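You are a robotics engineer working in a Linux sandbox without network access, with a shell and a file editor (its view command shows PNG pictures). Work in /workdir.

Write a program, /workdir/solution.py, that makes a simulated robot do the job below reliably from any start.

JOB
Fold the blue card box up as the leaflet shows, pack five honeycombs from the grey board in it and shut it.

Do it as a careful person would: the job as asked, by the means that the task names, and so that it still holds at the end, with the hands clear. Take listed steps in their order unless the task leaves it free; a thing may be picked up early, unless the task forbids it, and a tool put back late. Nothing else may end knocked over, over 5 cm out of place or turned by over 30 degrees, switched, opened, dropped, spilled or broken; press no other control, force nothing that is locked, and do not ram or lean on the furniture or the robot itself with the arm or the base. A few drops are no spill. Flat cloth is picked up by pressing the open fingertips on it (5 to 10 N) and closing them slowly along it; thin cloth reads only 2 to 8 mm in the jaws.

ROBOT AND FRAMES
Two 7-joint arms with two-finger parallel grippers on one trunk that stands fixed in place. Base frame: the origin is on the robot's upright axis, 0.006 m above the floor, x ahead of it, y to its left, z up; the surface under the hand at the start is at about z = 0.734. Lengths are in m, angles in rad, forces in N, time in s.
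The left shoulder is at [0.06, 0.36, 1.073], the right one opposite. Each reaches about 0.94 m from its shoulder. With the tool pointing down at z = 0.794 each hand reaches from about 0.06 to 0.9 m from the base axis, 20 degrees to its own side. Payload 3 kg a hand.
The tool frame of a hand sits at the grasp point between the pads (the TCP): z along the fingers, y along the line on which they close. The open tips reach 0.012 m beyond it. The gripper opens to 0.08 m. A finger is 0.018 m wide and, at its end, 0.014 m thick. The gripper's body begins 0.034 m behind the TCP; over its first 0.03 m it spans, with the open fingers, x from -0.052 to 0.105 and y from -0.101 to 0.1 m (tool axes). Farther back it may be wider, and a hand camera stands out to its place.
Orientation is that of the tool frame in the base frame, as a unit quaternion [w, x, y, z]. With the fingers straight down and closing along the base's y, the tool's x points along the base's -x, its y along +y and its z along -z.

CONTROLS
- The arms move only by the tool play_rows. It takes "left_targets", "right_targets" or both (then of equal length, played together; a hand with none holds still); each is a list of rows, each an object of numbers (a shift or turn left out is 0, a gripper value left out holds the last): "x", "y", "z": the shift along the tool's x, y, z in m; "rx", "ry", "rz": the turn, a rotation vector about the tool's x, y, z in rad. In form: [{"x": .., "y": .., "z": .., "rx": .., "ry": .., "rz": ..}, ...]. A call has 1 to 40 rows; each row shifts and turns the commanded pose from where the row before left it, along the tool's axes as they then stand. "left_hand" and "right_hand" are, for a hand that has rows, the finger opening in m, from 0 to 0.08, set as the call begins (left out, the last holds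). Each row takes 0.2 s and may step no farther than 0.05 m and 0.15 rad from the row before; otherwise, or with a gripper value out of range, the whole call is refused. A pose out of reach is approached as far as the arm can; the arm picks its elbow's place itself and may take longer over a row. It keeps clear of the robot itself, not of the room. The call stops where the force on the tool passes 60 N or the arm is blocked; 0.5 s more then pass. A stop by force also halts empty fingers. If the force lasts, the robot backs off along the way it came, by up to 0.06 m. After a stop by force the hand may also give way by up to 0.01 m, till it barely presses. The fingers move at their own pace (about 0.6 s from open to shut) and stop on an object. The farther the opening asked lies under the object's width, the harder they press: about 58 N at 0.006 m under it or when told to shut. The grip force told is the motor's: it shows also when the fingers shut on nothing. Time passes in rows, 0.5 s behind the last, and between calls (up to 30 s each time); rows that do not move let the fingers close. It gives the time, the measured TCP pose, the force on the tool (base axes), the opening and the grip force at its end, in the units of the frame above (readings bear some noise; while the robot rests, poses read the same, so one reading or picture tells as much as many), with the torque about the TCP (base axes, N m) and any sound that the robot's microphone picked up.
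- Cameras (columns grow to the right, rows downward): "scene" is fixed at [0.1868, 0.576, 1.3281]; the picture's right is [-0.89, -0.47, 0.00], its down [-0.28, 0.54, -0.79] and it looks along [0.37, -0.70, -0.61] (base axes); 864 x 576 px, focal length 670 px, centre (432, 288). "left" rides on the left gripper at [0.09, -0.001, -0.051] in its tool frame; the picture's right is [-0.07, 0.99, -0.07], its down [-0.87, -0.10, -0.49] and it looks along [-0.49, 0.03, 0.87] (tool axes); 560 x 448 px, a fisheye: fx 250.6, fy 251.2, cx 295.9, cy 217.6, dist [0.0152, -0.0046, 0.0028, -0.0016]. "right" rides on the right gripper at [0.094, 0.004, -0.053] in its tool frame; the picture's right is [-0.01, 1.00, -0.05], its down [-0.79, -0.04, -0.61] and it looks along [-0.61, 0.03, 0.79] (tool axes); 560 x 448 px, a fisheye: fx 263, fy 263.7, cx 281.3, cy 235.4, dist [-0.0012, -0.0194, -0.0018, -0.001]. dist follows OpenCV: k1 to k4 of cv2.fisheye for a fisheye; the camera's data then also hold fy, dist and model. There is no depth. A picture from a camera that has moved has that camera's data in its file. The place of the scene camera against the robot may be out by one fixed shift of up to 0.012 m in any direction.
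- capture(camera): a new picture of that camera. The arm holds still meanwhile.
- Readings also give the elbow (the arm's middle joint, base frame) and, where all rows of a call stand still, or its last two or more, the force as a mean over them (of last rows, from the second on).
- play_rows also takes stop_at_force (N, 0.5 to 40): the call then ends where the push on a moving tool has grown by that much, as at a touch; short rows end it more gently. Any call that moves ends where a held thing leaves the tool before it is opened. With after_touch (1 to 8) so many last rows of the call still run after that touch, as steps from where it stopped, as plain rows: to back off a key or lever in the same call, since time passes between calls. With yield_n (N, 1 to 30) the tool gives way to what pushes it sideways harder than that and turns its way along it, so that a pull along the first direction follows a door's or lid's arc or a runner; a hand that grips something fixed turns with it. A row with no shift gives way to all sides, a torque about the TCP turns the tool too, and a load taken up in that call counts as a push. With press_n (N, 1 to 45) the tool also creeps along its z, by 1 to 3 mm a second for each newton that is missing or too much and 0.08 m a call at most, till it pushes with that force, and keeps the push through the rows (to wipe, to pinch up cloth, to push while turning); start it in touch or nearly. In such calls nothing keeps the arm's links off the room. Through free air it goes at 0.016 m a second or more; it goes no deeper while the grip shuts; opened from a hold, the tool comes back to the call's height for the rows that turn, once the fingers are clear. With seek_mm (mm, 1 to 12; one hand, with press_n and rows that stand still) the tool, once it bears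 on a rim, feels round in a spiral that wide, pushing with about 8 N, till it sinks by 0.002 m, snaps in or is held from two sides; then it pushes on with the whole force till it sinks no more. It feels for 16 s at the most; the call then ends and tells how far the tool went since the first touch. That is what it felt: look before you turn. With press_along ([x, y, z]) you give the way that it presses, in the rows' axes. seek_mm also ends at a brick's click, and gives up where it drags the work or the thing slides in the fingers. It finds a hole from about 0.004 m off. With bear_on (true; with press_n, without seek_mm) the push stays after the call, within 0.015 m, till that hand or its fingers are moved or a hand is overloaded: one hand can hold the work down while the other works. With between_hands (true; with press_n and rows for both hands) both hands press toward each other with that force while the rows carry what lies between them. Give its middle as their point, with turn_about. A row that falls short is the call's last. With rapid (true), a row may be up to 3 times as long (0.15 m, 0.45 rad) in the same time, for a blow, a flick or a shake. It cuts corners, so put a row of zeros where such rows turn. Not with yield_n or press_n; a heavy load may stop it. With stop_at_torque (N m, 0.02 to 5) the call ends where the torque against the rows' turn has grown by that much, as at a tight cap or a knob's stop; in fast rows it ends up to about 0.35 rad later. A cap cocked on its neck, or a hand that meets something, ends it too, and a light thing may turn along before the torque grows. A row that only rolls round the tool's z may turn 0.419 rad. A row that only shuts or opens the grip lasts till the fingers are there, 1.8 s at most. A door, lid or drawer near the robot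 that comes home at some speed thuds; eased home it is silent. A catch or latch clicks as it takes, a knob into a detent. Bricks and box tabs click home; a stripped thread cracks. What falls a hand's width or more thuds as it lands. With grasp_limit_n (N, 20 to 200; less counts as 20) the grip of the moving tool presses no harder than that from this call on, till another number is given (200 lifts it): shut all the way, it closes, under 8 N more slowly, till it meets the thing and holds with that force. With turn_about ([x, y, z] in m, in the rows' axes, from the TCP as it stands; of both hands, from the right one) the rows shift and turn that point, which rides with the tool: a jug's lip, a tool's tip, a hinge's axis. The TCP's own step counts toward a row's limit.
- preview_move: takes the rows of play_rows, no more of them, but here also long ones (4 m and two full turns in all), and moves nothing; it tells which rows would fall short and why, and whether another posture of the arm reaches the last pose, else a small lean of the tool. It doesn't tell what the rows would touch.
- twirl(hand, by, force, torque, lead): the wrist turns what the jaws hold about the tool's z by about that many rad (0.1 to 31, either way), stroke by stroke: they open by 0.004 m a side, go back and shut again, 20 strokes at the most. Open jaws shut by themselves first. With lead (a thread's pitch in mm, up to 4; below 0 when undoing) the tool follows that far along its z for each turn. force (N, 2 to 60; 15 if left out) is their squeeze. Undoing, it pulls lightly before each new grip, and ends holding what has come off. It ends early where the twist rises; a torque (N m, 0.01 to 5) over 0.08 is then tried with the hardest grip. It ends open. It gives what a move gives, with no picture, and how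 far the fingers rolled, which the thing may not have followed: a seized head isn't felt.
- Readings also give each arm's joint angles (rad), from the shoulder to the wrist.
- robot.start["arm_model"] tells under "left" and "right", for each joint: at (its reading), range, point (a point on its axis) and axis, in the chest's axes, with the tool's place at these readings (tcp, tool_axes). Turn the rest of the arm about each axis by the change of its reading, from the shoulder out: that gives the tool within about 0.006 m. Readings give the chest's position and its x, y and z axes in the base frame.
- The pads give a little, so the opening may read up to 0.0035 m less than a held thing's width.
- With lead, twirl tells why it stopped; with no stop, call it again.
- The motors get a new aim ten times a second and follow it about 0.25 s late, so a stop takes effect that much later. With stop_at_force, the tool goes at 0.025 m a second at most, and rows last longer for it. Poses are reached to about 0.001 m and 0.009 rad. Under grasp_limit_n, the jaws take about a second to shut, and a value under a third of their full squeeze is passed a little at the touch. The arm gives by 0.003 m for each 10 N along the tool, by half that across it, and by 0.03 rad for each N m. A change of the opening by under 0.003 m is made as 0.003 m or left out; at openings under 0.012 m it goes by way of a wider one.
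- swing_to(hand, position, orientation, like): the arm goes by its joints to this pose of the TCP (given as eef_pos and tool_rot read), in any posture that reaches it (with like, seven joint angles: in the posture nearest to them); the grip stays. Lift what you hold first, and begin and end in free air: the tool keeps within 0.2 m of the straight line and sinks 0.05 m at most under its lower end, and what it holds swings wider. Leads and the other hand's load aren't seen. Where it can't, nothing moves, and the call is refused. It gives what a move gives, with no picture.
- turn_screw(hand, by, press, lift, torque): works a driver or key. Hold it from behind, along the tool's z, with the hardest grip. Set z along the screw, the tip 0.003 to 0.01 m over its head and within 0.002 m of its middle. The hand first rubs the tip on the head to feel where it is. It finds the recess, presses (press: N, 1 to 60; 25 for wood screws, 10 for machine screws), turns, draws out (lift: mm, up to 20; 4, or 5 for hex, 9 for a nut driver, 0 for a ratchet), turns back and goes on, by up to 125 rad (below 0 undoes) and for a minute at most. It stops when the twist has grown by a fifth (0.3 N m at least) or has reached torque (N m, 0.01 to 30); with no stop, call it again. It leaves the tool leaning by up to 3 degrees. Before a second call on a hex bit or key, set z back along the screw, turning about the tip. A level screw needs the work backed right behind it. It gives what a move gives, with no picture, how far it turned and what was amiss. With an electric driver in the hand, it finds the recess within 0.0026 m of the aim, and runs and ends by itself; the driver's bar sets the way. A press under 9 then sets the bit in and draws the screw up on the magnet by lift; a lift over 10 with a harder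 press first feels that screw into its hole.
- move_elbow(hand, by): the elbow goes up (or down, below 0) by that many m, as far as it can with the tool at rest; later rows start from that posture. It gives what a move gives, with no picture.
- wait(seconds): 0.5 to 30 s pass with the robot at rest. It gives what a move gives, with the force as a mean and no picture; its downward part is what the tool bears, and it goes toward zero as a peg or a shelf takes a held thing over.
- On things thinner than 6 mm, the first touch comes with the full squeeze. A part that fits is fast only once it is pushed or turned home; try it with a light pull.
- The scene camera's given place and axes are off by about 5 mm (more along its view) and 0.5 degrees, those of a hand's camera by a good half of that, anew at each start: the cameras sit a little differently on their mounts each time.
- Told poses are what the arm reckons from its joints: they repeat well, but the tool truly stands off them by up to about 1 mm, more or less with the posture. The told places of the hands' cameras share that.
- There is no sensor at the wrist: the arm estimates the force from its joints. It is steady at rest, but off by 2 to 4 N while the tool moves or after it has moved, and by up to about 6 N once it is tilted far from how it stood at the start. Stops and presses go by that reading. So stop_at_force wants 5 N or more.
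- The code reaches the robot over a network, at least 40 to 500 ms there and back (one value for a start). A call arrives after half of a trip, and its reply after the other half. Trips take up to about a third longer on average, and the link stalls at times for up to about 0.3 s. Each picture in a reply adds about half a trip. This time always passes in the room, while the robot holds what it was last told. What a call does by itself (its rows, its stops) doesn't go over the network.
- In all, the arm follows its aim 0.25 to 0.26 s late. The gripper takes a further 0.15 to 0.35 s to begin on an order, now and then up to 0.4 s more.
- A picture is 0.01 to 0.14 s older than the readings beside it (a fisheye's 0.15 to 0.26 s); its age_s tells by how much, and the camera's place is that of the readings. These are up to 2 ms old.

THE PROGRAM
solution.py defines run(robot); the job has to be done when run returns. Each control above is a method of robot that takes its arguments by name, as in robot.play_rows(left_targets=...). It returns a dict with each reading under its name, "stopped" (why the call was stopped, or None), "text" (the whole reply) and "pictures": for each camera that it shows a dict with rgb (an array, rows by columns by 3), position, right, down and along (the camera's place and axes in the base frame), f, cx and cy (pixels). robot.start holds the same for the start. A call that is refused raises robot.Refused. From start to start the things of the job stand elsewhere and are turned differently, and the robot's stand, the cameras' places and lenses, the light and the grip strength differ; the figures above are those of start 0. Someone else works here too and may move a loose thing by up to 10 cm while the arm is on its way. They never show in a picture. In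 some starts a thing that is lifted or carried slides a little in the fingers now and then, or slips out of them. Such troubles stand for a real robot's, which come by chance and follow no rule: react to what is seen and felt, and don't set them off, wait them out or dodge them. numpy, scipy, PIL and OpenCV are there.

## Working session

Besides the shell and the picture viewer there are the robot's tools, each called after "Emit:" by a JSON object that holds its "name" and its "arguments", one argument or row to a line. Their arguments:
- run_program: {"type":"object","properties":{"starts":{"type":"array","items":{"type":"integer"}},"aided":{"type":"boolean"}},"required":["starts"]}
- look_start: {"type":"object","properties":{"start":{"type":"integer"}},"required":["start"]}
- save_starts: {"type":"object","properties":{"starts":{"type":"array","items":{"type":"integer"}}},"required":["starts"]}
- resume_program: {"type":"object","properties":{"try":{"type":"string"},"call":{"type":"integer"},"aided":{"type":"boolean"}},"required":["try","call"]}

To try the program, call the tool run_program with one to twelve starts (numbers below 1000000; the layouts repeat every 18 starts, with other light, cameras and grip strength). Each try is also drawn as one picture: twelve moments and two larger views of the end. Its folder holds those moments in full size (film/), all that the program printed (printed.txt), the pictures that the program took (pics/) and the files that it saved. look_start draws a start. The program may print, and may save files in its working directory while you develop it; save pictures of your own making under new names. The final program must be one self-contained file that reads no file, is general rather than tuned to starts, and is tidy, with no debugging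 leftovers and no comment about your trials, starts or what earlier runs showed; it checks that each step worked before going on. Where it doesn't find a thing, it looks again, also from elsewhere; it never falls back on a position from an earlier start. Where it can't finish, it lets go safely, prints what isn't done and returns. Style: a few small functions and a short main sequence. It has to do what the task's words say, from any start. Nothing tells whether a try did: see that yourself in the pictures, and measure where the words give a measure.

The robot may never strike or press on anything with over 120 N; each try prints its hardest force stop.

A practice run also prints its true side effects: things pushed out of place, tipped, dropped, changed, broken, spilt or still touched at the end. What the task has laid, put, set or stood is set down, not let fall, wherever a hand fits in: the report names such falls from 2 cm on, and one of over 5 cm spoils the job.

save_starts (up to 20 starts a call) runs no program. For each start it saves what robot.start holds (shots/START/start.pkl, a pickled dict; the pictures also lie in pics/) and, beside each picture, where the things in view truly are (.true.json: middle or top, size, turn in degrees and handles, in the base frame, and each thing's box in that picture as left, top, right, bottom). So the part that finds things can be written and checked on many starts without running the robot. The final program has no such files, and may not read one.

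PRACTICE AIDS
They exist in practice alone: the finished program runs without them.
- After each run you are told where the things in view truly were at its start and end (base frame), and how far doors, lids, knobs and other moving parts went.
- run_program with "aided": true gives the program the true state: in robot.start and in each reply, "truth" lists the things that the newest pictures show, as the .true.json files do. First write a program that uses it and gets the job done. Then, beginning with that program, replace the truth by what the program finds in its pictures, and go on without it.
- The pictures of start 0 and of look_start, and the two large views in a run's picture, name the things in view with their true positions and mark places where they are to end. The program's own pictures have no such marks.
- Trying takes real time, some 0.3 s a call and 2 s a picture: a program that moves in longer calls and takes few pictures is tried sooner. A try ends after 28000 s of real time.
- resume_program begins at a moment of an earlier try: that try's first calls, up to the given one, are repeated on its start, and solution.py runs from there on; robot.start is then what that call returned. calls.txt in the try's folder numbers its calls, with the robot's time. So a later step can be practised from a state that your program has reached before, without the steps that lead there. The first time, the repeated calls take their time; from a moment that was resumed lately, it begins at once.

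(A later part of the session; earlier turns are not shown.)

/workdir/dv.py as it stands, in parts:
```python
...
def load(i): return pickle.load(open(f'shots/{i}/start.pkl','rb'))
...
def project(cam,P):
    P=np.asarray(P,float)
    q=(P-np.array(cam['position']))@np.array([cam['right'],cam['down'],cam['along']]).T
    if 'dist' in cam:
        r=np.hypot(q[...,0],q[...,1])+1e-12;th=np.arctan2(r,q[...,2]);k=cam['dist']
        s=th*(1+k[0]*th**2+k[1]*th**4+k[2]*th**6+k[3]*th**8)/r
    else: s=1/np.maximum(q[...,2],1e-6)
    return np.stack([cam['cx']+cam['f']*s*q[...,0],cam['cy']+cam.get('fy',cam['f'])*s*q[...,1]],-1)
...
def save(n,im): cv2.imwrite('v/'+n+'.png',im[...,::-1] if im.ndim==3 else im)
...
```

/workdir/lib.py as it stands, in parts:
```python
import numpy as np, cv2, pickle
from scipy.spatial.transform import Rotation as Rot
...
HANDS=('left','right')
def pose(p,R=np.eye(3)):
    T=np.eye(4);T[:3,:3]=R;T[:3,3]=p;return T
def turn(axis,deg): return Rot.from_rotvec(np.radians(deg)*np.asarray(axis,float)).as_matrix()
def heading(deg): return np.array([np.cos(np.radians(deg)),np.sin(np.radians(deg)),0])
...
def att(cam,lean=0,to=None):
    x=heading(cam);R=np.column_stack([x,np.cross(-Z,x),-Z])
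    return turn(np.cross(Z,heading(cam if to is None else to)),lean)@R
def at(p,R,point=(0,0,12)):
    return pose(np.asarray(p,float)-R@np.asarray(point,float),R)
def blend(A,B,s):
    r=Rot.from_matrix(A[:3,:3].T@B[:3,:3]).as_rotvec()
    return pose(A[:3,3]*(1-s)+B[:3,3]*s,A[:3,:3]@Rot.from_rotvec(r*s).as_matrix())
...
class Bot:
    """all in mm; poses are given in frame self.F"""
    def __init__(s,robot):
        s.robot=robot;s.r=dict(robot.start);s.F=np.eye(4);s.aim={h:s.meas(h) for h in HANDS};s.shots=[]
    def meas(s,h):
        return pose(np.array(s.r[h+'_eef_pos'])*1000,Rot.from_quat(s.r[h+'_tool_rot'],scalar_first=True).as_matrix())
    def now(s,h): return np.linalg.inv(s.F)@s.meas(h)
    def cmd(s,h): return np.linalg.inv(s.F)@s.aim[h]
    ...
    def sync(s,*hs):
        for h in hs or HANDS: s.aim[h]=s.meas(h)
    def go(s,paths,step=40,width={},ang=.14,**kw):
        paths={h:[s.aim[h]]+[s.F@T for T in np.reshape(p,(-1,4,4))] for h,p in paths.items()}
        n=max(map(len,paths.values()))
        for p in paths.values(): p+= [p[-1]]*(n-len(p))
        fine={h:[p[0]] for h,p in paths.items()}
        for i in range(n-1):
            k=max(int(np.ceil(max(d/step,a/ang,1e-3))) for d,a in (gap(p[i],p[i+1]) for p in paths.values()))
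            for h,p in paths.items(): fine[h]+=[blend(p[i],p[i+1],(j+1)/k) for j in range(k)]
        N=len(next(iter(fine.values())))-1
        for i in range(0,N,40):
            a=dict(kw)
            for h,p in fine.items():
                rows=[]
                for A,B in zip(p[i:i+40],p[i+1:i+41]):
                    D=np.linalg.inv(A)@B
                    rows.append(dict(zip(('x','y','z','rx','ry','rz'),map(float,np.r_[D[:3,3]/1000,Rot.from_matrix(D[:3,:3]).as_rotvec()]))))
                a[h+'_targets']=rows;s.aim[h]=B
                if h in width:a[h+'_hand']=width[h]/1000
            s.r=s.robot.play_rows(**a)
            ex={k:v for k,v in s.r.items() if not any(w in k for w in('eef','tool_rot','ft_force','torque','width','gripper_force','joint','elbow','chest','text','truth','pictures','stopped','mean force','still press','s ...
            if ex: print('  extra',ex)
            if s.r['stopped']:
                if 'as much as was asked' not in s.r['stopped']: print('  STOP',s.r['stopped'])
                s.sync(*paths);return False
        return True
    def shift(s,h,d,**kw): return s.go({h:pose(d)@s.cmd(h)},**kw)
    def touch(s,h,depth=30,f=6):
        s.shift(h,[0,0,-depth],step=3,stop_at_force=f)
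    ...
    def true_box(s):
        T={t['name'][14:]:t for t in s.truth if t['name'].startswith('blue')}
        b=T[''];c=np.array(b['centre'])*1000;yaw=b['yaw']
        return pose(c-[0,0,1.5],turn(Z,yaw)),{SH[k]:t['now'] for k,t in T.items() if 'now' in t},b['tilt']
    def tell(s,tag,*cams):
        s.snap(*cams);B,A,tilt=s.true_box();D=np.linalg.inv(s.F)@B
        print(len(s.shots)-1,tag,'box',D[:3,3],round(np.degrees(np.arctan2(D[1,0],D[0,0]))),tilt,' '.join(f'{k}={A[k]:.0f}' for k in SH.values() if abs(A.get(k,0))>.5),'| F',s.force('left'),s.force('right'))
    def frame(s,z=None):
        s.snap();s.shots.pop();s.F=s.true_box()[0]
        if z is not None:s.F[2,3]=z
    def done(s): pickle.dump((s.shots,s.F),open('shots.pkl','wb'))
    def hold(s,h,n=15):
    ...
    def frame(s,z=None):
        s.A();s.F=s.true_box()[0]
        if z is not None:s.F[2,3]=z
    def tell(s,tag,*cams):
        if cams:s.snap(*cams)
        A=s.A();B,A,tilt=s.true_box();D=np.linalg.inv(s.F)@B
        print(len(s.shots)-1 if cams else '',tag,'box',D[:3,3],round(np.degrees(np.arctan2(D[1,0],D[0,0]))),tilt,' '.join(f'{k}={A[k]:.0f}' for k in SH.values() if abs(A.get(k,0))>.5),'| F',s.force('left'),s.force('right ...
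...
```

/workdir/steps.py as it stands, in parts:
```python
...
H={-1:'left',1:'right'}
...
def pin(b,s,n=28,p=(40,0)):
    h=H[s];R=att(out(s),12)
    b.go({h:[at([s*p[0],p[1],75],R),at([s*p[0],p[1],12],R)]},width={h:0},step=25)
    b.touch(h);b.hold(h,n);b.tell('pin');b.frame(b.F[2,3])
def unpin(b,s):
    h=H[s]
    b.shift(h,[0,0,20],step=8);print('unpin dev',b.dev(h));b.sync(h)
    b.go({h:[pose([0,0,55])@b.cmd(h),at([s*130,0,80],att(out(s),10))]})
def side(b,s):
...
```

View /workdir/runs/013_start11/film.png

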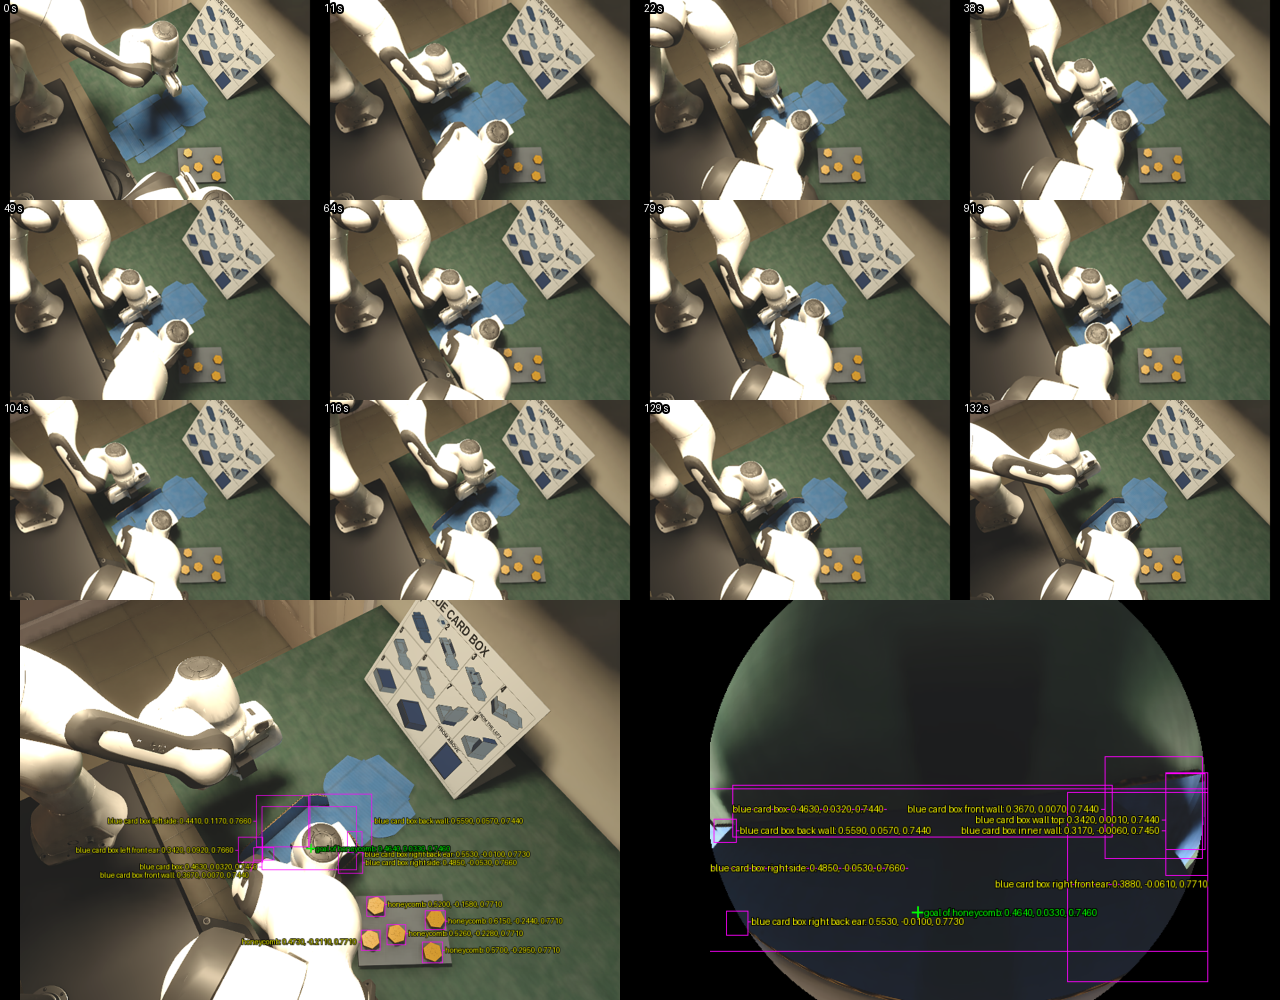

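```bash
cd /workdir
cat > kin.py <<'E'
import numpy as np
from scipy.spatial.transform import Rotation as Rot
def skew(a): return np.array([[0,-a[2],a[1]],[a[2],0,-a[0]],[-a[1],a[0],0]])
class Arm:
    def __init__(s,start,h):
        m=start['arm_model'][h];c=np.array(start['chest position'])*1000
        s.q0=np.array(m['at']);s.lim=np.array(m['range']);s.p=np.array(m['point'])*1000+c
        s.a=np.array(m['axis']);s.a/=np.linalg.norm(s.a,axis=1)[:,None];s.K=[skew(a) for a in s.a]
        s.tcp=np.array(m['tcp'])*1000+c;s.R=Rot.from_matrix(np.array(m['tool_axes']).T).as_matrix()
    def fk(s,q):
        R=np.eye(3);t=np.zeros(3);P=[];A=[]
        for i in range(7):
            P.append(R@s.p[i]+t);A.append(R@s.a[i]);d=q[i]-s.q0[i];K=s.K[i]
            R=R@(np.eye(3)+np.sin(d)*K+(1-np.cos(d))*K@K);t=P[-1]-R@s.p[i]
        T=np.eye(4);T[:3,:3]=R@s.R;T[:3,3]=R@s.tcp+t
        return T,np.array(P),np.array(A)
    def ik(s,T,q,n=15):
        q=np.array(q,float)
        for _ in range(n):
            F,P,A=s.fk(q);e=np.r_[(T[:3,3]-F[:3,3])/1000,.3*Rot.from_matrix(T[:3,:3]@F[:3,:3].T).as_rotvec()]
            if np.linalg.norm(e)<1e-4:break
            J=np.vstack([np.cross(A,F[:3,3]-P).T/1000,.3*A.T])
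            for _ in range(2):
                d=J.T@np.linalg.solve(J@J.T+1e-4*np.eye(6),e)
                J[:,((q+d<s.lim[:,0])|(q+d>s.lim[:,1]))]=0
            q=np.clip(q+d*min(1,.3/max(abs(d).max(),1e-9)),*s.lim.T)
        return q,np.linalg.norm(e)*1000
    def balls(s,q):
        T,P,A=s.fk(q);w=P[4];y=-A[5];f=A[4]*np.sign(A[4]@(w-P[3]));t=lambda *p:(T@np.r_[p,1])[:3]
        C=[('upper',P[1],P[2],62),('elbow',P[3]-55*A[3],P[3]+55*A[3],60),('fore',w-384*f,w-215*f,58),('plate',w-190*f+55*y,w+90*y,38),('wrist',w-10*y,w+85*y,52),
           ('l6',w,t(0,0,-207),48),('l7',t(0,0,-250),t(0,0,-135),47),('bump',t(0,0,-125),t(0,62,-125),34),('hand',t(0,-74,-88),t(0,74,-88),33),('palm',t(0,-82,-55),t(0,82,-55),22),
           ('cam',t(30,0,-90),t(102,0,-62),24),('fing',t(0,-8,-25),t(0,8,-25),18),('tip',t(0,-5,1),t(0,5,1),11)]
        B=[];N=[]
        for n,a,b,r in C:
            for k in np.linspace(0,1,int(np.linalg.norm(a-b)/(.5*r))+2):B.append(np.r_[a+(b-a)*k,r]);N.append(n)
        return np.array(B),N
def clearance(arms,qs):
    (A,na),(B,nb)=[arms[h].balls(qs[h]) for h in ('left','right')]
    D=np.linalg.norm(A[:,None,:3]-B[None,:,:3],axis=2)-A[:,None,3]-B[None,:,3]
    i,j=np.unravel_index(D.argmin(),D.shape);return round(D[i,j]),na[i],nb[j]
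E
cat > t1.py <<'E'
from lib import *
from kin import *
from dv import load
d=load(11);arms={h:Arm(d,h) for h in HANDS}
def solve(h,T,q3=None):
    a=arms[h];q=a.q0.copy();T0=a.fk(q)[0]
    for k in np.linspace(0,1,20):q,e=a.ik(blend(T0,T,k),q)
    if q3 is not None:
        for _ in range(60): q[0]+=np.clip(q3-q[0],-.1,.1);q,e=a.ik(T,q)
    return q,e
def out(s): return 270+90*s
for c,yaw in (([438,39],-85),([500,0],-90),([480,250],-80)):
  F=pose(c+[742],turn(Z,yaw));print(c)
  for q1 in (None,0,-.5):
    o=[]
    for s,h,g in ((1,'right','left'),(-1,'left','right')):
        qh,_=solve(g,F@at([-s*40,0,3],att(out(-s),12)),q1)
        for e in (1,-1):
            r=[]
            for a in (45,90,120):
                cc,n=heading(a)[:2];q,err=solve(h,F@at([s*(87-36*n),e*(73.3+36*cc),22],att(out(s),8)),q1);r.append(clearance(arms,{h:q,g:qh}))
            o.append(min(r))
    print(q1,o,np.round(qh,2),np.round(q,2),round(err))
E
python3 t1.py
```

```text
[438, 39]
None [(58, 'l7', 'hand'), (58, 'l7', 'hand'), (58, 'hand', 'l7'), (58, 'hand', 'l7')] [ 0.4  0.6  0.3  2.3  0.2  0.1 -1.1] [ 0.3  0.3  0.3  2.7 -0.1  0.  -0.8] 0
0 [(58, 'l7', 'hand'), (58, 'l7', 'hand'), (58, 'hand', 'l7'), (58, 'hand', 'l7')] [ 0.   0.7  0.6  2.3 -0.8  0.2 -0.5] [ 0.   0.4  0.5  2.6 -0.8  0.1 -0.2] 0
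-0.5 [(58, 'l7', 'hand'), (58, 'l7', 'hand'), (58, 'hand', 'l7'), (58, 'hand', 'l7')] [-0.3  0.9  0.9  2.2 -1.3  0.5 -0.2] [-0.5  0.7  0.9  2.5 -1.3  0.4  0.1] 0
[500, 0]
None [(58, 'l7', 'hand'), (56, 'wrist', 'l7'), (58, 'wrist', 'l6'), (58, 'hand', 'l7')] [ 0.3  0.6  0.3  2.3  0.1  0.2 -1.2] [ 0.3  0.5  0.3  2.5 -0.2  0.2 -0.8] 0
0 [(58, 'l7', 'hand'), (58, 'l7', 'hand'), (58, 'hand', 'l7'), (58, 'hand', 'l7')] [ 0.   0.7  0.5  2.2 -0.5  0.2 -0.7] [ 0.   0.5  0.5  2.4 -0.6  0.2 -0.5] 0
-0.5 [(58, 'l7', 'hand'), (58, 'l7', 'hand'), (58, 'hand', 'l7'), (58, 'hand', 'l7')] [-0.5  1.   0.9  2.2 -1.3  0.6 -0.2] [-0.5  0.8  1.   2.3 -1.2  0.6 -0.1] 0
[480, 250]
None [(43, 'wrist', 'bump'), (-22, 'wrist', 'l6'), (0, 'wrist', 'l6'), (37, 'wrist', 'wrist')] [ 0.6  0.9  0.4  1.6 -0.2  0.5 -0.8] [-0.2  0.3  0.4  2.8  0.6  0.  -1.8] 0
0 [(10, 'wrist', 'l6'), (-39, 'wrist', 'l6'), (-17, 'wrist', 'l7'), (28, 'wrist', 'l7')] [ 0.1  1.4  1.1  1.5 -1.3  1.  -0.3] [ 0.   0.3  0.3  2.8  0.8  0.1 -1.9] 0
-0.5 [(58, 'l7', 'hand'), (22, 'wrist', 'l7'), (35, 'wrist', 'l6'), (58, 'hand', 'l7')] [ 0.   1.5  1.2  1.5 -1.4  1.  -0.3] [-0.5  0.3  0.5  2.8 -0.3  0.  -1.1] 0
```

```bash
cd /workdir; sed -n 36,45p runs/013_start11/calls.txt | tr '\n' ';'; cat > solution.py <<'E'
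import sys;sys.path.insert(0,'/workdir')
from steps import *
def run(robot):
    b=Bot(robot);b.frame();b.tell('x','scene','left','right')
    pickle.dump(dict(robot.start),open('state.pkl','wb'))
    print(b.r['left_joint angles'],b.r['right_joint angles'])
    b.done()
E
```

```text
36 103.5 s play_rows;37 105.2 s play_rows;38 106.8 s play_rows;39 109.2 s play_rows;40 112.2 s play_rows;41 114.4 s wait;42 116.3 s play_rows;43 119.4 s play_rows;44 122.5 s play_rows;45 127.3 s wait;
```

Emit:
{"name": "resume_program", "arguments": {
  "try": "013_start11",
  "call": 40,
  "aided": true
}}

```text
start 11: the program ran to its end; ended at 114 s after 3 calls; force stops 2, the hardest at 60 N; side effects: cake box is still touched; cake box left back ear is still touched; picture: runs/014_start11/film.png
truly, at the start (base frame, m): blue card box middle [0.438, 0.039, 0.744], turned -85.0 degrees; honeycomb middle [0.52, -0.158, 0.771], turned -161.0 degrees; blue card box inside top [0.44, 0.039, 0.746], turned -85.0 degrees; honeycomb middle [0.473, -0.211, 0.771], turned -80.0 degrees; honeycomb middle [0.615, -0.244, 0.771], turned -127.0 degrees; honeycomb middle [0.526, -0.228, 0.771], turned -164.0 degrees; honeycomb middle [0.57, -0.295, 0.771], turned 159.0 degrees; blue card box left back ear middle [0.528, 0.15, 0.744], turned to 0.0 degrees (shut 90.0, open 0.0); blue card box back wall middle [0.537, 0.047, 0.744], turned to -0.0 degrees (shut 90.0, open 0.0); blue card box left lid wing middle [0.626, 0.148, 0.744], turned to 0.0 degrees (shut 90.0, open 0.0); blue card box lid middle [0.631, 0.054, 0.744], turned to 0.0 degrees (shut 90.0, open 0.0); blue card box left side middle [0.43, 0.142, 0.744], turned to 0.0 degrees (shut 90.0,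 open 0.0); blue card box right back ear middle [0.545, -0.057, 0.744], turned to 0.0 degrees (shut 90.0, open 0.0); blue card box right lid wing middle [0.641, -0.039, 0.744], turned to 0.0 degrees (shut 90.0, open 0.0); blue card box lid flap middle [0.72, 0.061, 0.744], turned to 0.0 degrees (shut 90.0, open 0.0); blue card box right side middle [0.447, -0.065, 0.744], turned to 0.0 degrees (shut 90.0, open 0.0)
truly, at the end (base frame, m): blue card box middle [0.443, 0.061, 0.746], turned -76.0 degrees; honeycomb middle [0.52, -0.158, 0.771], turned -161.0 degrees; honeycomb middle [0.473, -0.211, 0.771], turned -80.0 degrees; honeycomb middle [0.615, -0.244, 0.771], turned -127.0 degrees; honeycomb middle [0.526, -0.228, 0.771], turned -164.0 degrees; honeycomb middle [0.57, -0.295, 0.771], turned 159.0 degrees; blue card box left back ear middle [0.507, 0.135, 0.768], turned to 72.4 degrees (shut 90.0, open 0.0); blue card box right side middle [0.464, -0.024, 0.767], turned to 73.8 degrees (shut 90.0, open 0.0); blue card box back wall middle [0.539, 0.086, 0.746], turned to -3.2 degrees (shut 90.0, open 0.0); blue card box right front ear middle [0.368, -0.032, 0.771], turned to 38.3 degrees (shut 90.0, open 0.0); blue card box front wall middle [0.347, 0.036, 0.745], turned to 1.3 degrees (shut 90.0, open 0.0); blue card box left side middle [0.423, 0.138, 0.769], turned to 93.0 degrees (shut 90.0, open 0.0); blue card box right back ear middle [0.533, 0.018, 0.775], turned to 82.0 degrees (shut 90.0, open 0.0); blue card box left lid wing middle [0.609, 0.201, 0.745], turned to 0.1 degrees (shut 90.0, open 0.0); blue card box wall top middle [0.322, 0.03, 0.745], turned to 0.3 degrees (shut 90.0, open 0.0); blue card box lid middle [0.63, 0.109, 0.745],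 turned to 2.5 degrees (shut 90.0, open 0.0)
truly, parts that move: blue card box left back ear turns from 90 (shut) to 0 (open) degrees: 0 at the start, 0 to 72.4 on the way, 72.4 at the end; blue card box back wall turns from 90 (shut) to 0 (open) degrees: -0 at the start, -5.9 to 0.1 on the way, -3.2 at the end; blue card box left lid wing turns from 90 (shut) to 0 (open) degrees: 0 at the start, 0 to 0.1 on the way, 0.1 at the end; blue card box lid turns from 90 (shut) to 0 (open) degrees: 0 at the start, 0 to 3.2 on the way, 2.5 at the end; blue card box left side turns from 90 (shut) to 0 (open) degrees: 0 at the start, 0 to 125.7 on the way, 93 at the end; blue card box right back ear turns from 90 (shut) to 0 (open) degrees: 0 at the start, 0 to 142.6 on the way, 82 at the end; blue card box right lid wing turns from 90 (shut) to 0 (open) degrees: 0 at the start, 0 to 0 on the way, 0 at the end; blue card box lid flap turns from 90 (shut) to 0 (open) degrees: 0 at the start, 0 to 0.2 on the way, 0.2 at the end
2 x box [-0.  0.  0.] 0 1 LS=94 RS=72 BW=-6 FW=2 LBE=69 RBE=82 RFE=39 | F [-30.8  39.6   5.6] [ 13.3 -29.1  37.7]
[-0.314, 0.579, 0.607, 2.349, -0.644, 0.302, -0.613] [0.276, 0.576, 0.393, 2.349, -0.209, 0.171, -0.857]
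```

```bash
cd /workdir; cat > t2.py <<'E'
from lib import *
from kin import *
from dv import *
d=load(11);arms={h:Arm(d,h) for h in HANDS}
st=pickle.load(open('runs/014_start11/state.pkl','rb'));S,F=pickle.load(open('runs/014_start11/shots.pkl','rb'))
qs={h:st[h+'_joint angles'] for h in HANDS};print(clearance(arms,qs))
c=S[0];k=3;im=cv2.resize(c['rgb'],None,fx=k,fy=k,interpolation=cv2.INTER_CUBIC);im=(255*(im/255)**1.5).astype(np.uint8);im0=im.copy()
for h in HANDS:
    print(arms[h].fk(qs[h])[0][:3,3],np.array(st[h+'_eef_pos'])*1000,st[h+'_ft_force'],st[h+'_wrist_torque'])
    M=np.zeros(im.shape[:2],np.uint8)
    for b in arms[h].balls(qs[h])[0]/1000:
        cv2.circle(M,tuple((project(c,b[:3])*k).astype(int)),int(k*c['f']*b[3]/((b[:3]-c['position'])@c['along'])),1,-1)
    cv2.drawContours(im,cv2.findContours(M,cv2.RETR_LIST,cv2.CHAIN_APPROX_NONE)[0],-1,(255,0,0) if h=='left' else (0,0,255),1)
save('a',np.hstack([im0[400:1400,700:1600],im[400:1400,700:1600]]))
E
python3 t2.py
```

```text
(100, 'hand', 'l7')
[523.2 147.6 781.3] [522.7 148.1 781. ] [31.0, 39.5, 5.6] [-0.25, 0.32, -0.13]
[435.4  -2.4 760.3] [434.7  -2.5 760. ] [-25.0, -19.9, 37.7] [-0.89, 0.47, -0.16]
```

View /workdir/v/a.png

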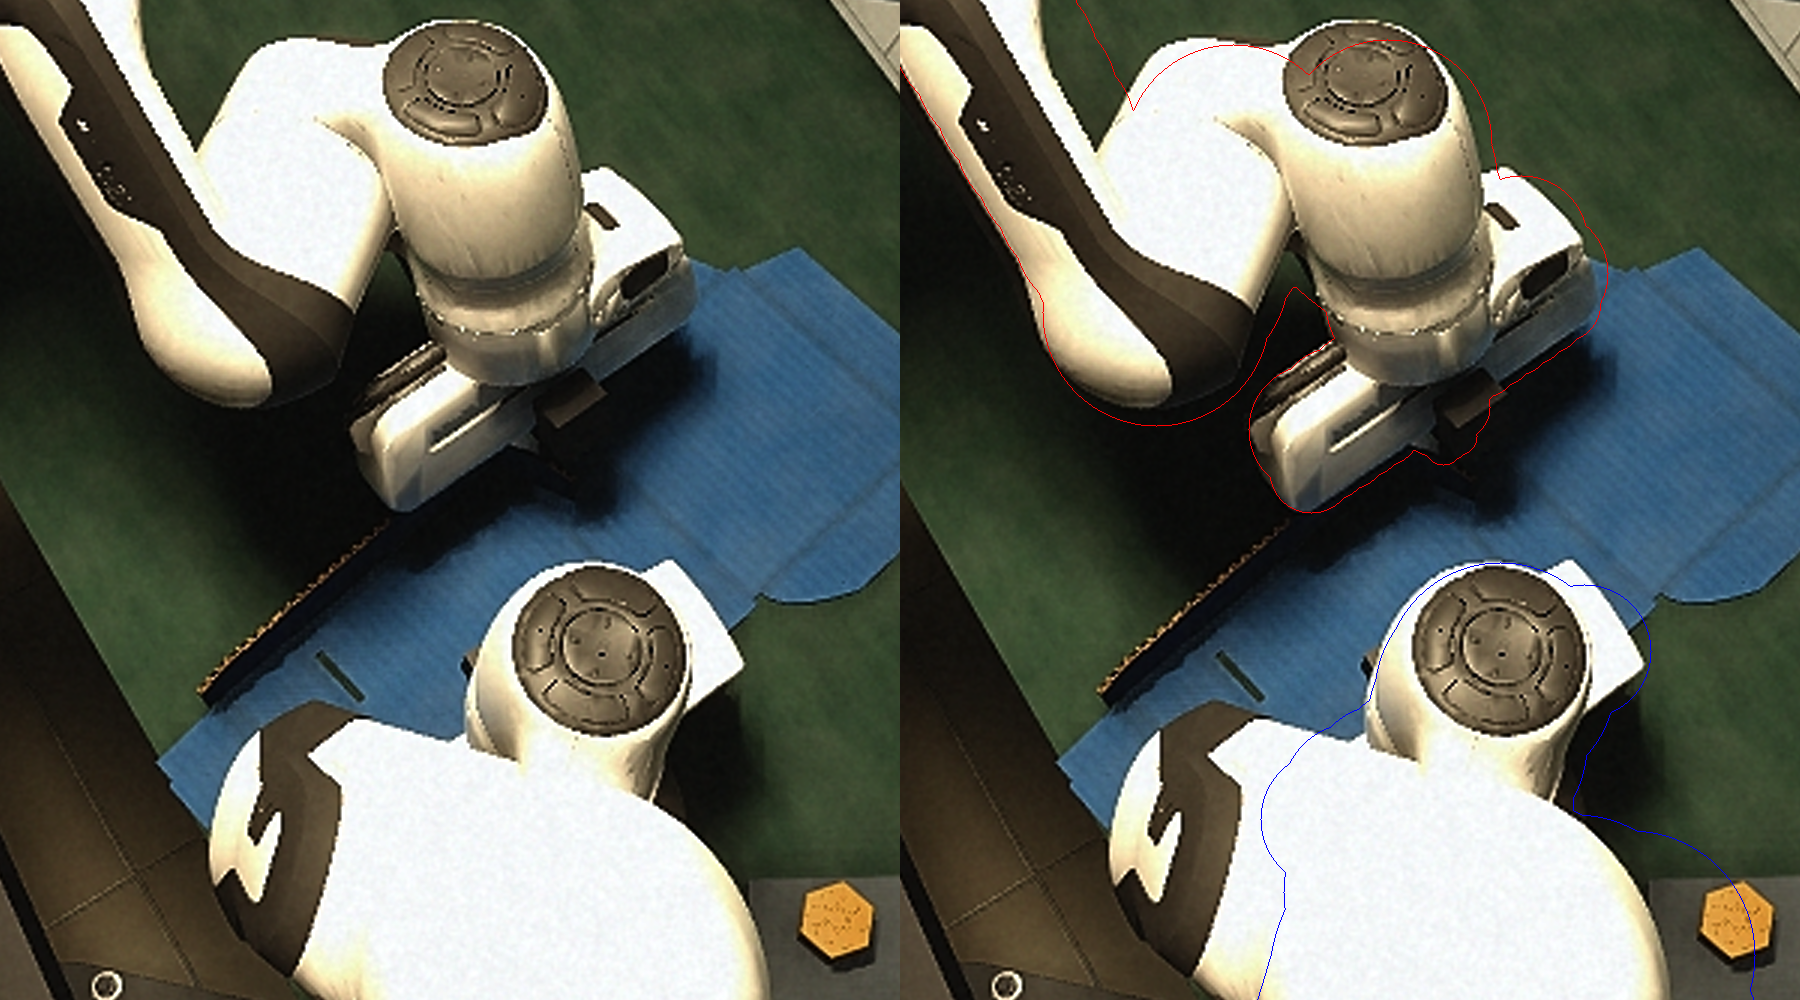

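```bash
cd /workdir
sed -i "s/y=-A\[5\];/y=A[5]*(-1 if s.h=='left' else 1);/; s/        m=start\['arm_model'\]\[h\];/        s.h=h;m=start['arm_model'][h];/" kin.py; sed -n 1,9p runs/013_start11/calls.txt | tr '\n' ';'; python3 t1.py
python3 - <<'E'
s=open('lib.py').read()
s=s.replace("s.shots=[]\n","s.shots=[];s.arms={h:kin.Arm(s.r if 'arm_model' in s.r else pickle.load(open('/workdir/shots/11/start.pkl','rb')),h) for h in HANDS};s.log=[]\n",1)
s=s.replace("import numpy as np, cv2, pickle","import numpy as np, cv2, pickle, kin")
s=s.replace("            if ex: print('  extra',ex)\n","""            if ex: print('  extra',ex)
            s.log.append((dict(s.r),dict(s.aim)));c=kin.clearance(s.arms,{h:s.r[h+'_joint angles'] for h in HANDS})
            if c[0]<20:print('  close',c)
""")
s=s.replace("print('  STOP',s.r['stopped'])","print('  STOP',s.r['t'],s.r['stopped'][:110])")
s=s.replace("    def done(s): pickle","    def done(s): pickle.dump(s.log,open('log.pkl','wb'));pickle")
open('lib.py','w').write(s)
E
cat > solution.py <<'E'
import sys;sys.path.insert(0,'/workdir')
from steps import *
def run(robot):
    b=Bot(robot);b.frame()
    RL,RR=att(180,8),att(360,8)
    A={'left':at([-50,180,12],RL),'right':at([0,-40,12],att(270,8,0))}
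    b.go({h:[pose([0,0,100])@A[h],A[h]] for h in HANDS},width={'left':0,'right':0})
    b.touch('left');b.touch('right');b.sync();b.tell('touch')
    A={h:pose([0,0,-4])@b.now(h) for h in HANDS}
    G=np.linalg.inv(b.F)@pose([450,130,b.F[2,3]],turn(Z,-90))
    for k in np.linspace(0,1,5):
        b.go({h:blend(np.eye(4),G,k)@A[h] for h in HANDS},step=12);b.tell(k)
    b.F=b.F@G;b.tell('slid');b.frame()
    b.go({h:[pose([0,0,80])@b.cmd(h),at([s*130,0,80],att(out(s),10))] for s,h in H.items()})
    pin(b,1);side(b,-1);unpin(b,1)
    pin(b,-1);side(b,1)
    b.done()
E
```

```text
1 3.7 s play_rows;2 5.5 s play_rows;3 7.3 s play_rows;4 8.9 s play_rows;5 11.1 s play_rows;6 13.4 s play_rows;7 15.2 s play_rows;8 16.8 s play_rows;9 20.5 s play_rows;[438, 39]
None [(45, 'wrist', 'wrist'), (46, 'wrist', 'wrist'), (24, 'wrist', 'wrist'), (31, 'l7', 'wrist')] [ 0.4  0.6  0.3  2.3  0.2  0.1 -1.1] [ 0.3  0.3  0.3  2.7 -0.1  0.  -0.8] 0
0 [(58, 'l7', 'hand'), (58, 'l7', 'hand'), (58, 'hand', 'l7'), (58, 'hand', 'l7')] [ 0.   0.7  0.6  2.3 -0.8  0.2 -0.5] [ 0.   0.4  0.5  2.6 -0.8  0.1 -0.2] 0
-0.5 [(58, 'l7', 'hand'), (58, 'l7', 'hand'), (58, 'hand', 'l7'), (58, 'hand', 'l7')] [-0.3  0.9  0.9  2.2 -1.3  0.5 -0.2] [-0.5  0.7  0.9  2.5 -1.3  0.4  0.1] 0
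[500, 0]
None [(36, 'wrist', 'wrist'), (37, 'wrist', 'wrist'), (18, 'wrist', 'wrist'), (29, 'l7', 'wrist')] [ 0.3  0.6  0.3  2.3  0.1  0.2 -1.2] [ 0.3  0.5  0.3  2.5 -0.2  0.2 -0.8] 0
0 [(58, 'l7', 'hand'), (58, 'l7', 'hand'), (58, 'hand', 'l7'), (58, 'hand', 'l7')] [ 0.   0.7  0.5  2.2 -0.5  0.2 -0.7] [ 0.   0.5  0.5  2.4 -0.6  0.2 -0.5] 0
-0.5 [(58, 'l7', 'hand'), (58, 'l7', 'hand'), (58, 'hand', 'l7'), (58, 'hand', 'l7')] [-0.5  1.   0.9  2.2 -1.3  0.6 -0.2] [-0.5  0.8  1.   2.3 -1.2  0.6 -0.1] 0
[480, 250]
None [(-20, 'wrist', 'wrist'), (-22, 'wrist', 'l6'), (0, 'wrist', 'l6'), (-26, 'wrist', 'wrist')] [ 0.6  0.9  0.4  1.6 -0.2  0.5 -0.8] [-0.2  0.3  0.4  2.8  0.6  0.  -1.8] 0
0 [(-11, 'wrist', 'wrist'), (-39, 'wrist', 'l6'), (-17, 'wrist', 'l7'), (20, 'wrist', 'wrist')] [ 0.1  1.4  1.1  1.5 -1.3  1.  -0.3] [ 0.   0.3  0.3  2.8  0.8  0.1 -1.9] 0
-0.5 [(58, 'l7', 'hand'), (22, 'wrist', 'l7'), (35, 'wrist', 'l6'), (58, 'hand', 'l7')] [ 0.   1.5  1.2  1.5 -1.4  1.  -0.3] [-0.5  0.3  0.5  2.8 -0.3  0.  -1.1] 0
```

Emit:
{"name": "run_program", "arguments": {
  "starts": [11],
  "aided": true
}}

```text
start 11: the program ran to its end; ended at 80 s after 29 calls; force stops 0; side effects: cake box is still touched; picture: runs/015_start11/film.png
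truly, at the start (base frame, m): blue card box middle [0.438, 0.039, 0.744], turned -85.0 degrees; honeycomb middle [0.52, -0.158, 0.771], turned -161.0 degrees; blue card box inside top [0.44, 0.039, 0.746], turned -85.0 degrees; honeycomb middle [0.473, -0.211, 0.771], turned -80.0 degrees; honeycomb middle [0.615, -0.244, 0.771], turned -127.0 degrees; honeycomb middle [0.526, -0.228, 0.771], turned -164.0 degrees; honeycomb middle [0.57, -0.295, 0.771], turned 159.0 degrees; blue card box left back ear middle [0.528, 0.15, 0.744], turned to 0.0 degrees (shut 90.0, open 0.0); blue card box back wall middle [0.537, 0.047, 0.744], turned to -0.0 degrees (shut 90.0, open 0.0); blue card box left lid wing middle [0.626, 0.148, 0.744], turned to 0.0 degrees (shut 90.0, open 0.0); blue card box lid middle [0.631, 0.054, 0.744], turned to 0.0 degrees (shut 90.0, open 0.0); blue card box left side middle [0.43, 0.142, 0.744], turned to 0.0 degrees (shut 90.0, open 0.0); blue card box right back ear middle [0.545, -0.057, 0.744], turned to 0.0 degrees (shut 90.0, open 0.0); blue card box right lid wing middle [0.641, -0.039, 0.744], turned to 0.0 degrees (shut 90.0, open 0.0); blue card box lid flap middle [0.72, 0.061, 0.744], turned to 0.0 degrees (shut 90.0, open 0.0); blue card box right side middle [0.447, -0.065, 0.744], turned to 0.0 degrees (shut 90.0, open 0.0)
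truly, at the end (base frame, m): blue card box middle [0.449, 0.11, 0.744], turned -89.0 degrees; honeycomb middle [0.52, -0.158, 0.771], turned -161.0 degrees; blue card box inside top [0.451, 0.11, 0.746], turned -89.0 degrees; honeycomb middle [0.473, -0.211, 0.771], turned -80.0 degrees; honeycomb middle [0.615, -0.244, 0.771], turned -127.0 degrees; honeycomb middle [0.526, -0.228, 0.771], turned -164.0 degrees; honeycomb middle [0.57, -0.295, 0.771], turned 159.0 degrees; blue card box left side middle [0.448, 0.198, 0.766], turned to 73.1 degrees (shut 90.0, open 0.0); blue card box right side middle [0.451, 0.022, 0.766], turned to 73.5 degrees (shut 90.0, open 0.0); blue card box left back ear middle [0.546, 0.2, 0.766], turned to 0.1 degrees (shut 90.0, open 0.0); blue card box back wall middle [0.549, 0.112, 0.744], turned to 0.0 degrees (shut 90.0, open 0.0); blue card box front wall middle [0.35, 0.108, 0.744], turned to 0.0 degrees (shut 90.0, open 0.0); blue card box left front ear middle [0.346, 0.196, 0.766], turned to 0.0 degrees (shut 90.0, open 0.0); blue card box right back ear middle [0.55, 0.024, 0.766], turned to 0.1 degrees (shut 90.0, open 0.0); blue card box right front ear middle [0.349, 0.02, 0.766], turned to 0.0 degrees (shut 90.0, open 0.0); blue card box wall top middle [0.324, 0.108, 0.744], turned to -0.0 degrees (shut 90.0, open 0.0)
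truly, parts that move: blue card box left back ear turns from 90 (shut) to 0 (open) degrees: 0 at the start, 0 to 0.1 on the way, 0.1 at the end; blue card box back wall turns from 90 (shut) to 0 (open) degrees: -0 at the start, -0 to -0 on the way, 0 at the end; blue card box left lid wing turns from 90 (shut) to 0 (open) degrees: 0 at the start, 0 to 0.1 on the way, 0.1 at the end; blue card box lid turns from 90 (shut) to 0 (open) degrees: 0 at the start, 0 to 0 on the way, 0 at the end; blue card box left side turns from 90 (shut) to 0 (open) degrees: 0 at the start, 0 to 125.4 on the way, 73.1 at the end; blue card box right back ear turns from 90 (shut) to 0 (open) degrees: 0 at the start, 0 to 0.1 on the way, 0.1 at the end; blue card box right lid wing turns from 90 (shut) to 0 (open) degrees: 0 at the start, 0 to 0 on the way, 0 at the end; blue card box lid flap turns from 90 (shut) to 0 (open) degrees: 0 at the start, 0 to 0 on the way, 0 at the end
 touch box [-0.  0.  0.] 0 0  | F [-1.1  0.1 -0.4] [ 0.7 -1.3  0.7]
 0.0 box [-0.  0.  0.] 0 0  | F [-2.7 -2.7  7.3] [ 1.3 -2.   9.2]
 0.25 box [-16.6   5.5   0. ] -1 0  | F [ 4.2 -3.1  7.4] [6.5 2.5 8.2]
 0.5 box [-33.3   9.9   0. ] -2 0  | F [ 2.9 -1.9  6.8] [ 5.4 -0.1  6. ]
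 0.75 box [-51.9  14.6   0. ] -3 0  | F [ 5.3 -2.4  8.8] [5.7 1.2 7.5]
 1.0 box [-71.6  19.3   0. ] -4 0  | F [ 5.6 -0.3  6.1] [2.7 0.4 8.2]
 slid box [18.  1.  0.] 1 0  | F [5.6 0.2 6.1] [2.7 0.6 8.2]
 pin box [0. 0. 0.] 0 0  | F [ 0.   0.8 -0.6] [-0.8  1.7 29. ]
 side box [ 1.  -0.  -0.7] 0 0 LS=125 | F [-7.2 -0.5  1.7] [ 0.1  1.4 29.6]
 free box [ 1.  -0.  -0.7] 0 0 LS=73 | F [-0.  -0.8  0.1] [-0.5  1.6 28.6]
unpin dev [  2.1  -2.9 -13.5]
 pin box [ 2.  -2.  -0.7] 0 0 LS=73 | F [ 1.6 -0.7 30.8] [-0.7 -0.7 -0.7]
 side box [ 0.   0.  -0.4] 0 0 LS=73 RS=126 | F [ 0.7 -0.4 28.1] [ 3.6 -0.8  2.2]
 free box [ 0.   0.  -0.4] 0 0 LS=73 RS=74 | F [ 0.4 -0.4 28.4] [ 0.9  0.4 -1.3]
```

```bash
cd /workdir; cat > solution.py <<'E'
import sys;sys.path.insert(0,'/workdir')
from steps import *
def run(robot):
    b=Bot(robot);h='left'
    for lean,w,d in ((0,0,3),(0,0,8),(8,0,5),(0,80,6)):
        b.frame();R=att(270,lean,180)
        b.go({h:at([0,40,15],R)},width={h:w});b.touch(h);b.shift(h,[0,0,-d])
        D=b.F[:3,:3].T@[0,40,0];o=[];f=[]
        for k in (1,-1):
            c=b.A() and b.true_box()[0][:3,3];b.shift(h,k*D,step=8);b.A();o.append(np.linalg.norm(b.true_box()[0][:3,3]-c));f.append(np.array(b.r['left_ft_force']))
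        print(lean,w,d,np.array(o),'mu',round((f[1][1]-f[0][1])/(f[0][2]+f[1][2]),2),end=' | ')
        if w:
            b.go({h:b.cmd(h)@pose([0,0,0],turn(Z,15))},ang=.04);b.tell('turn')
        b.shift(h,[0,0,20])
E
```

```text
(no output)
```

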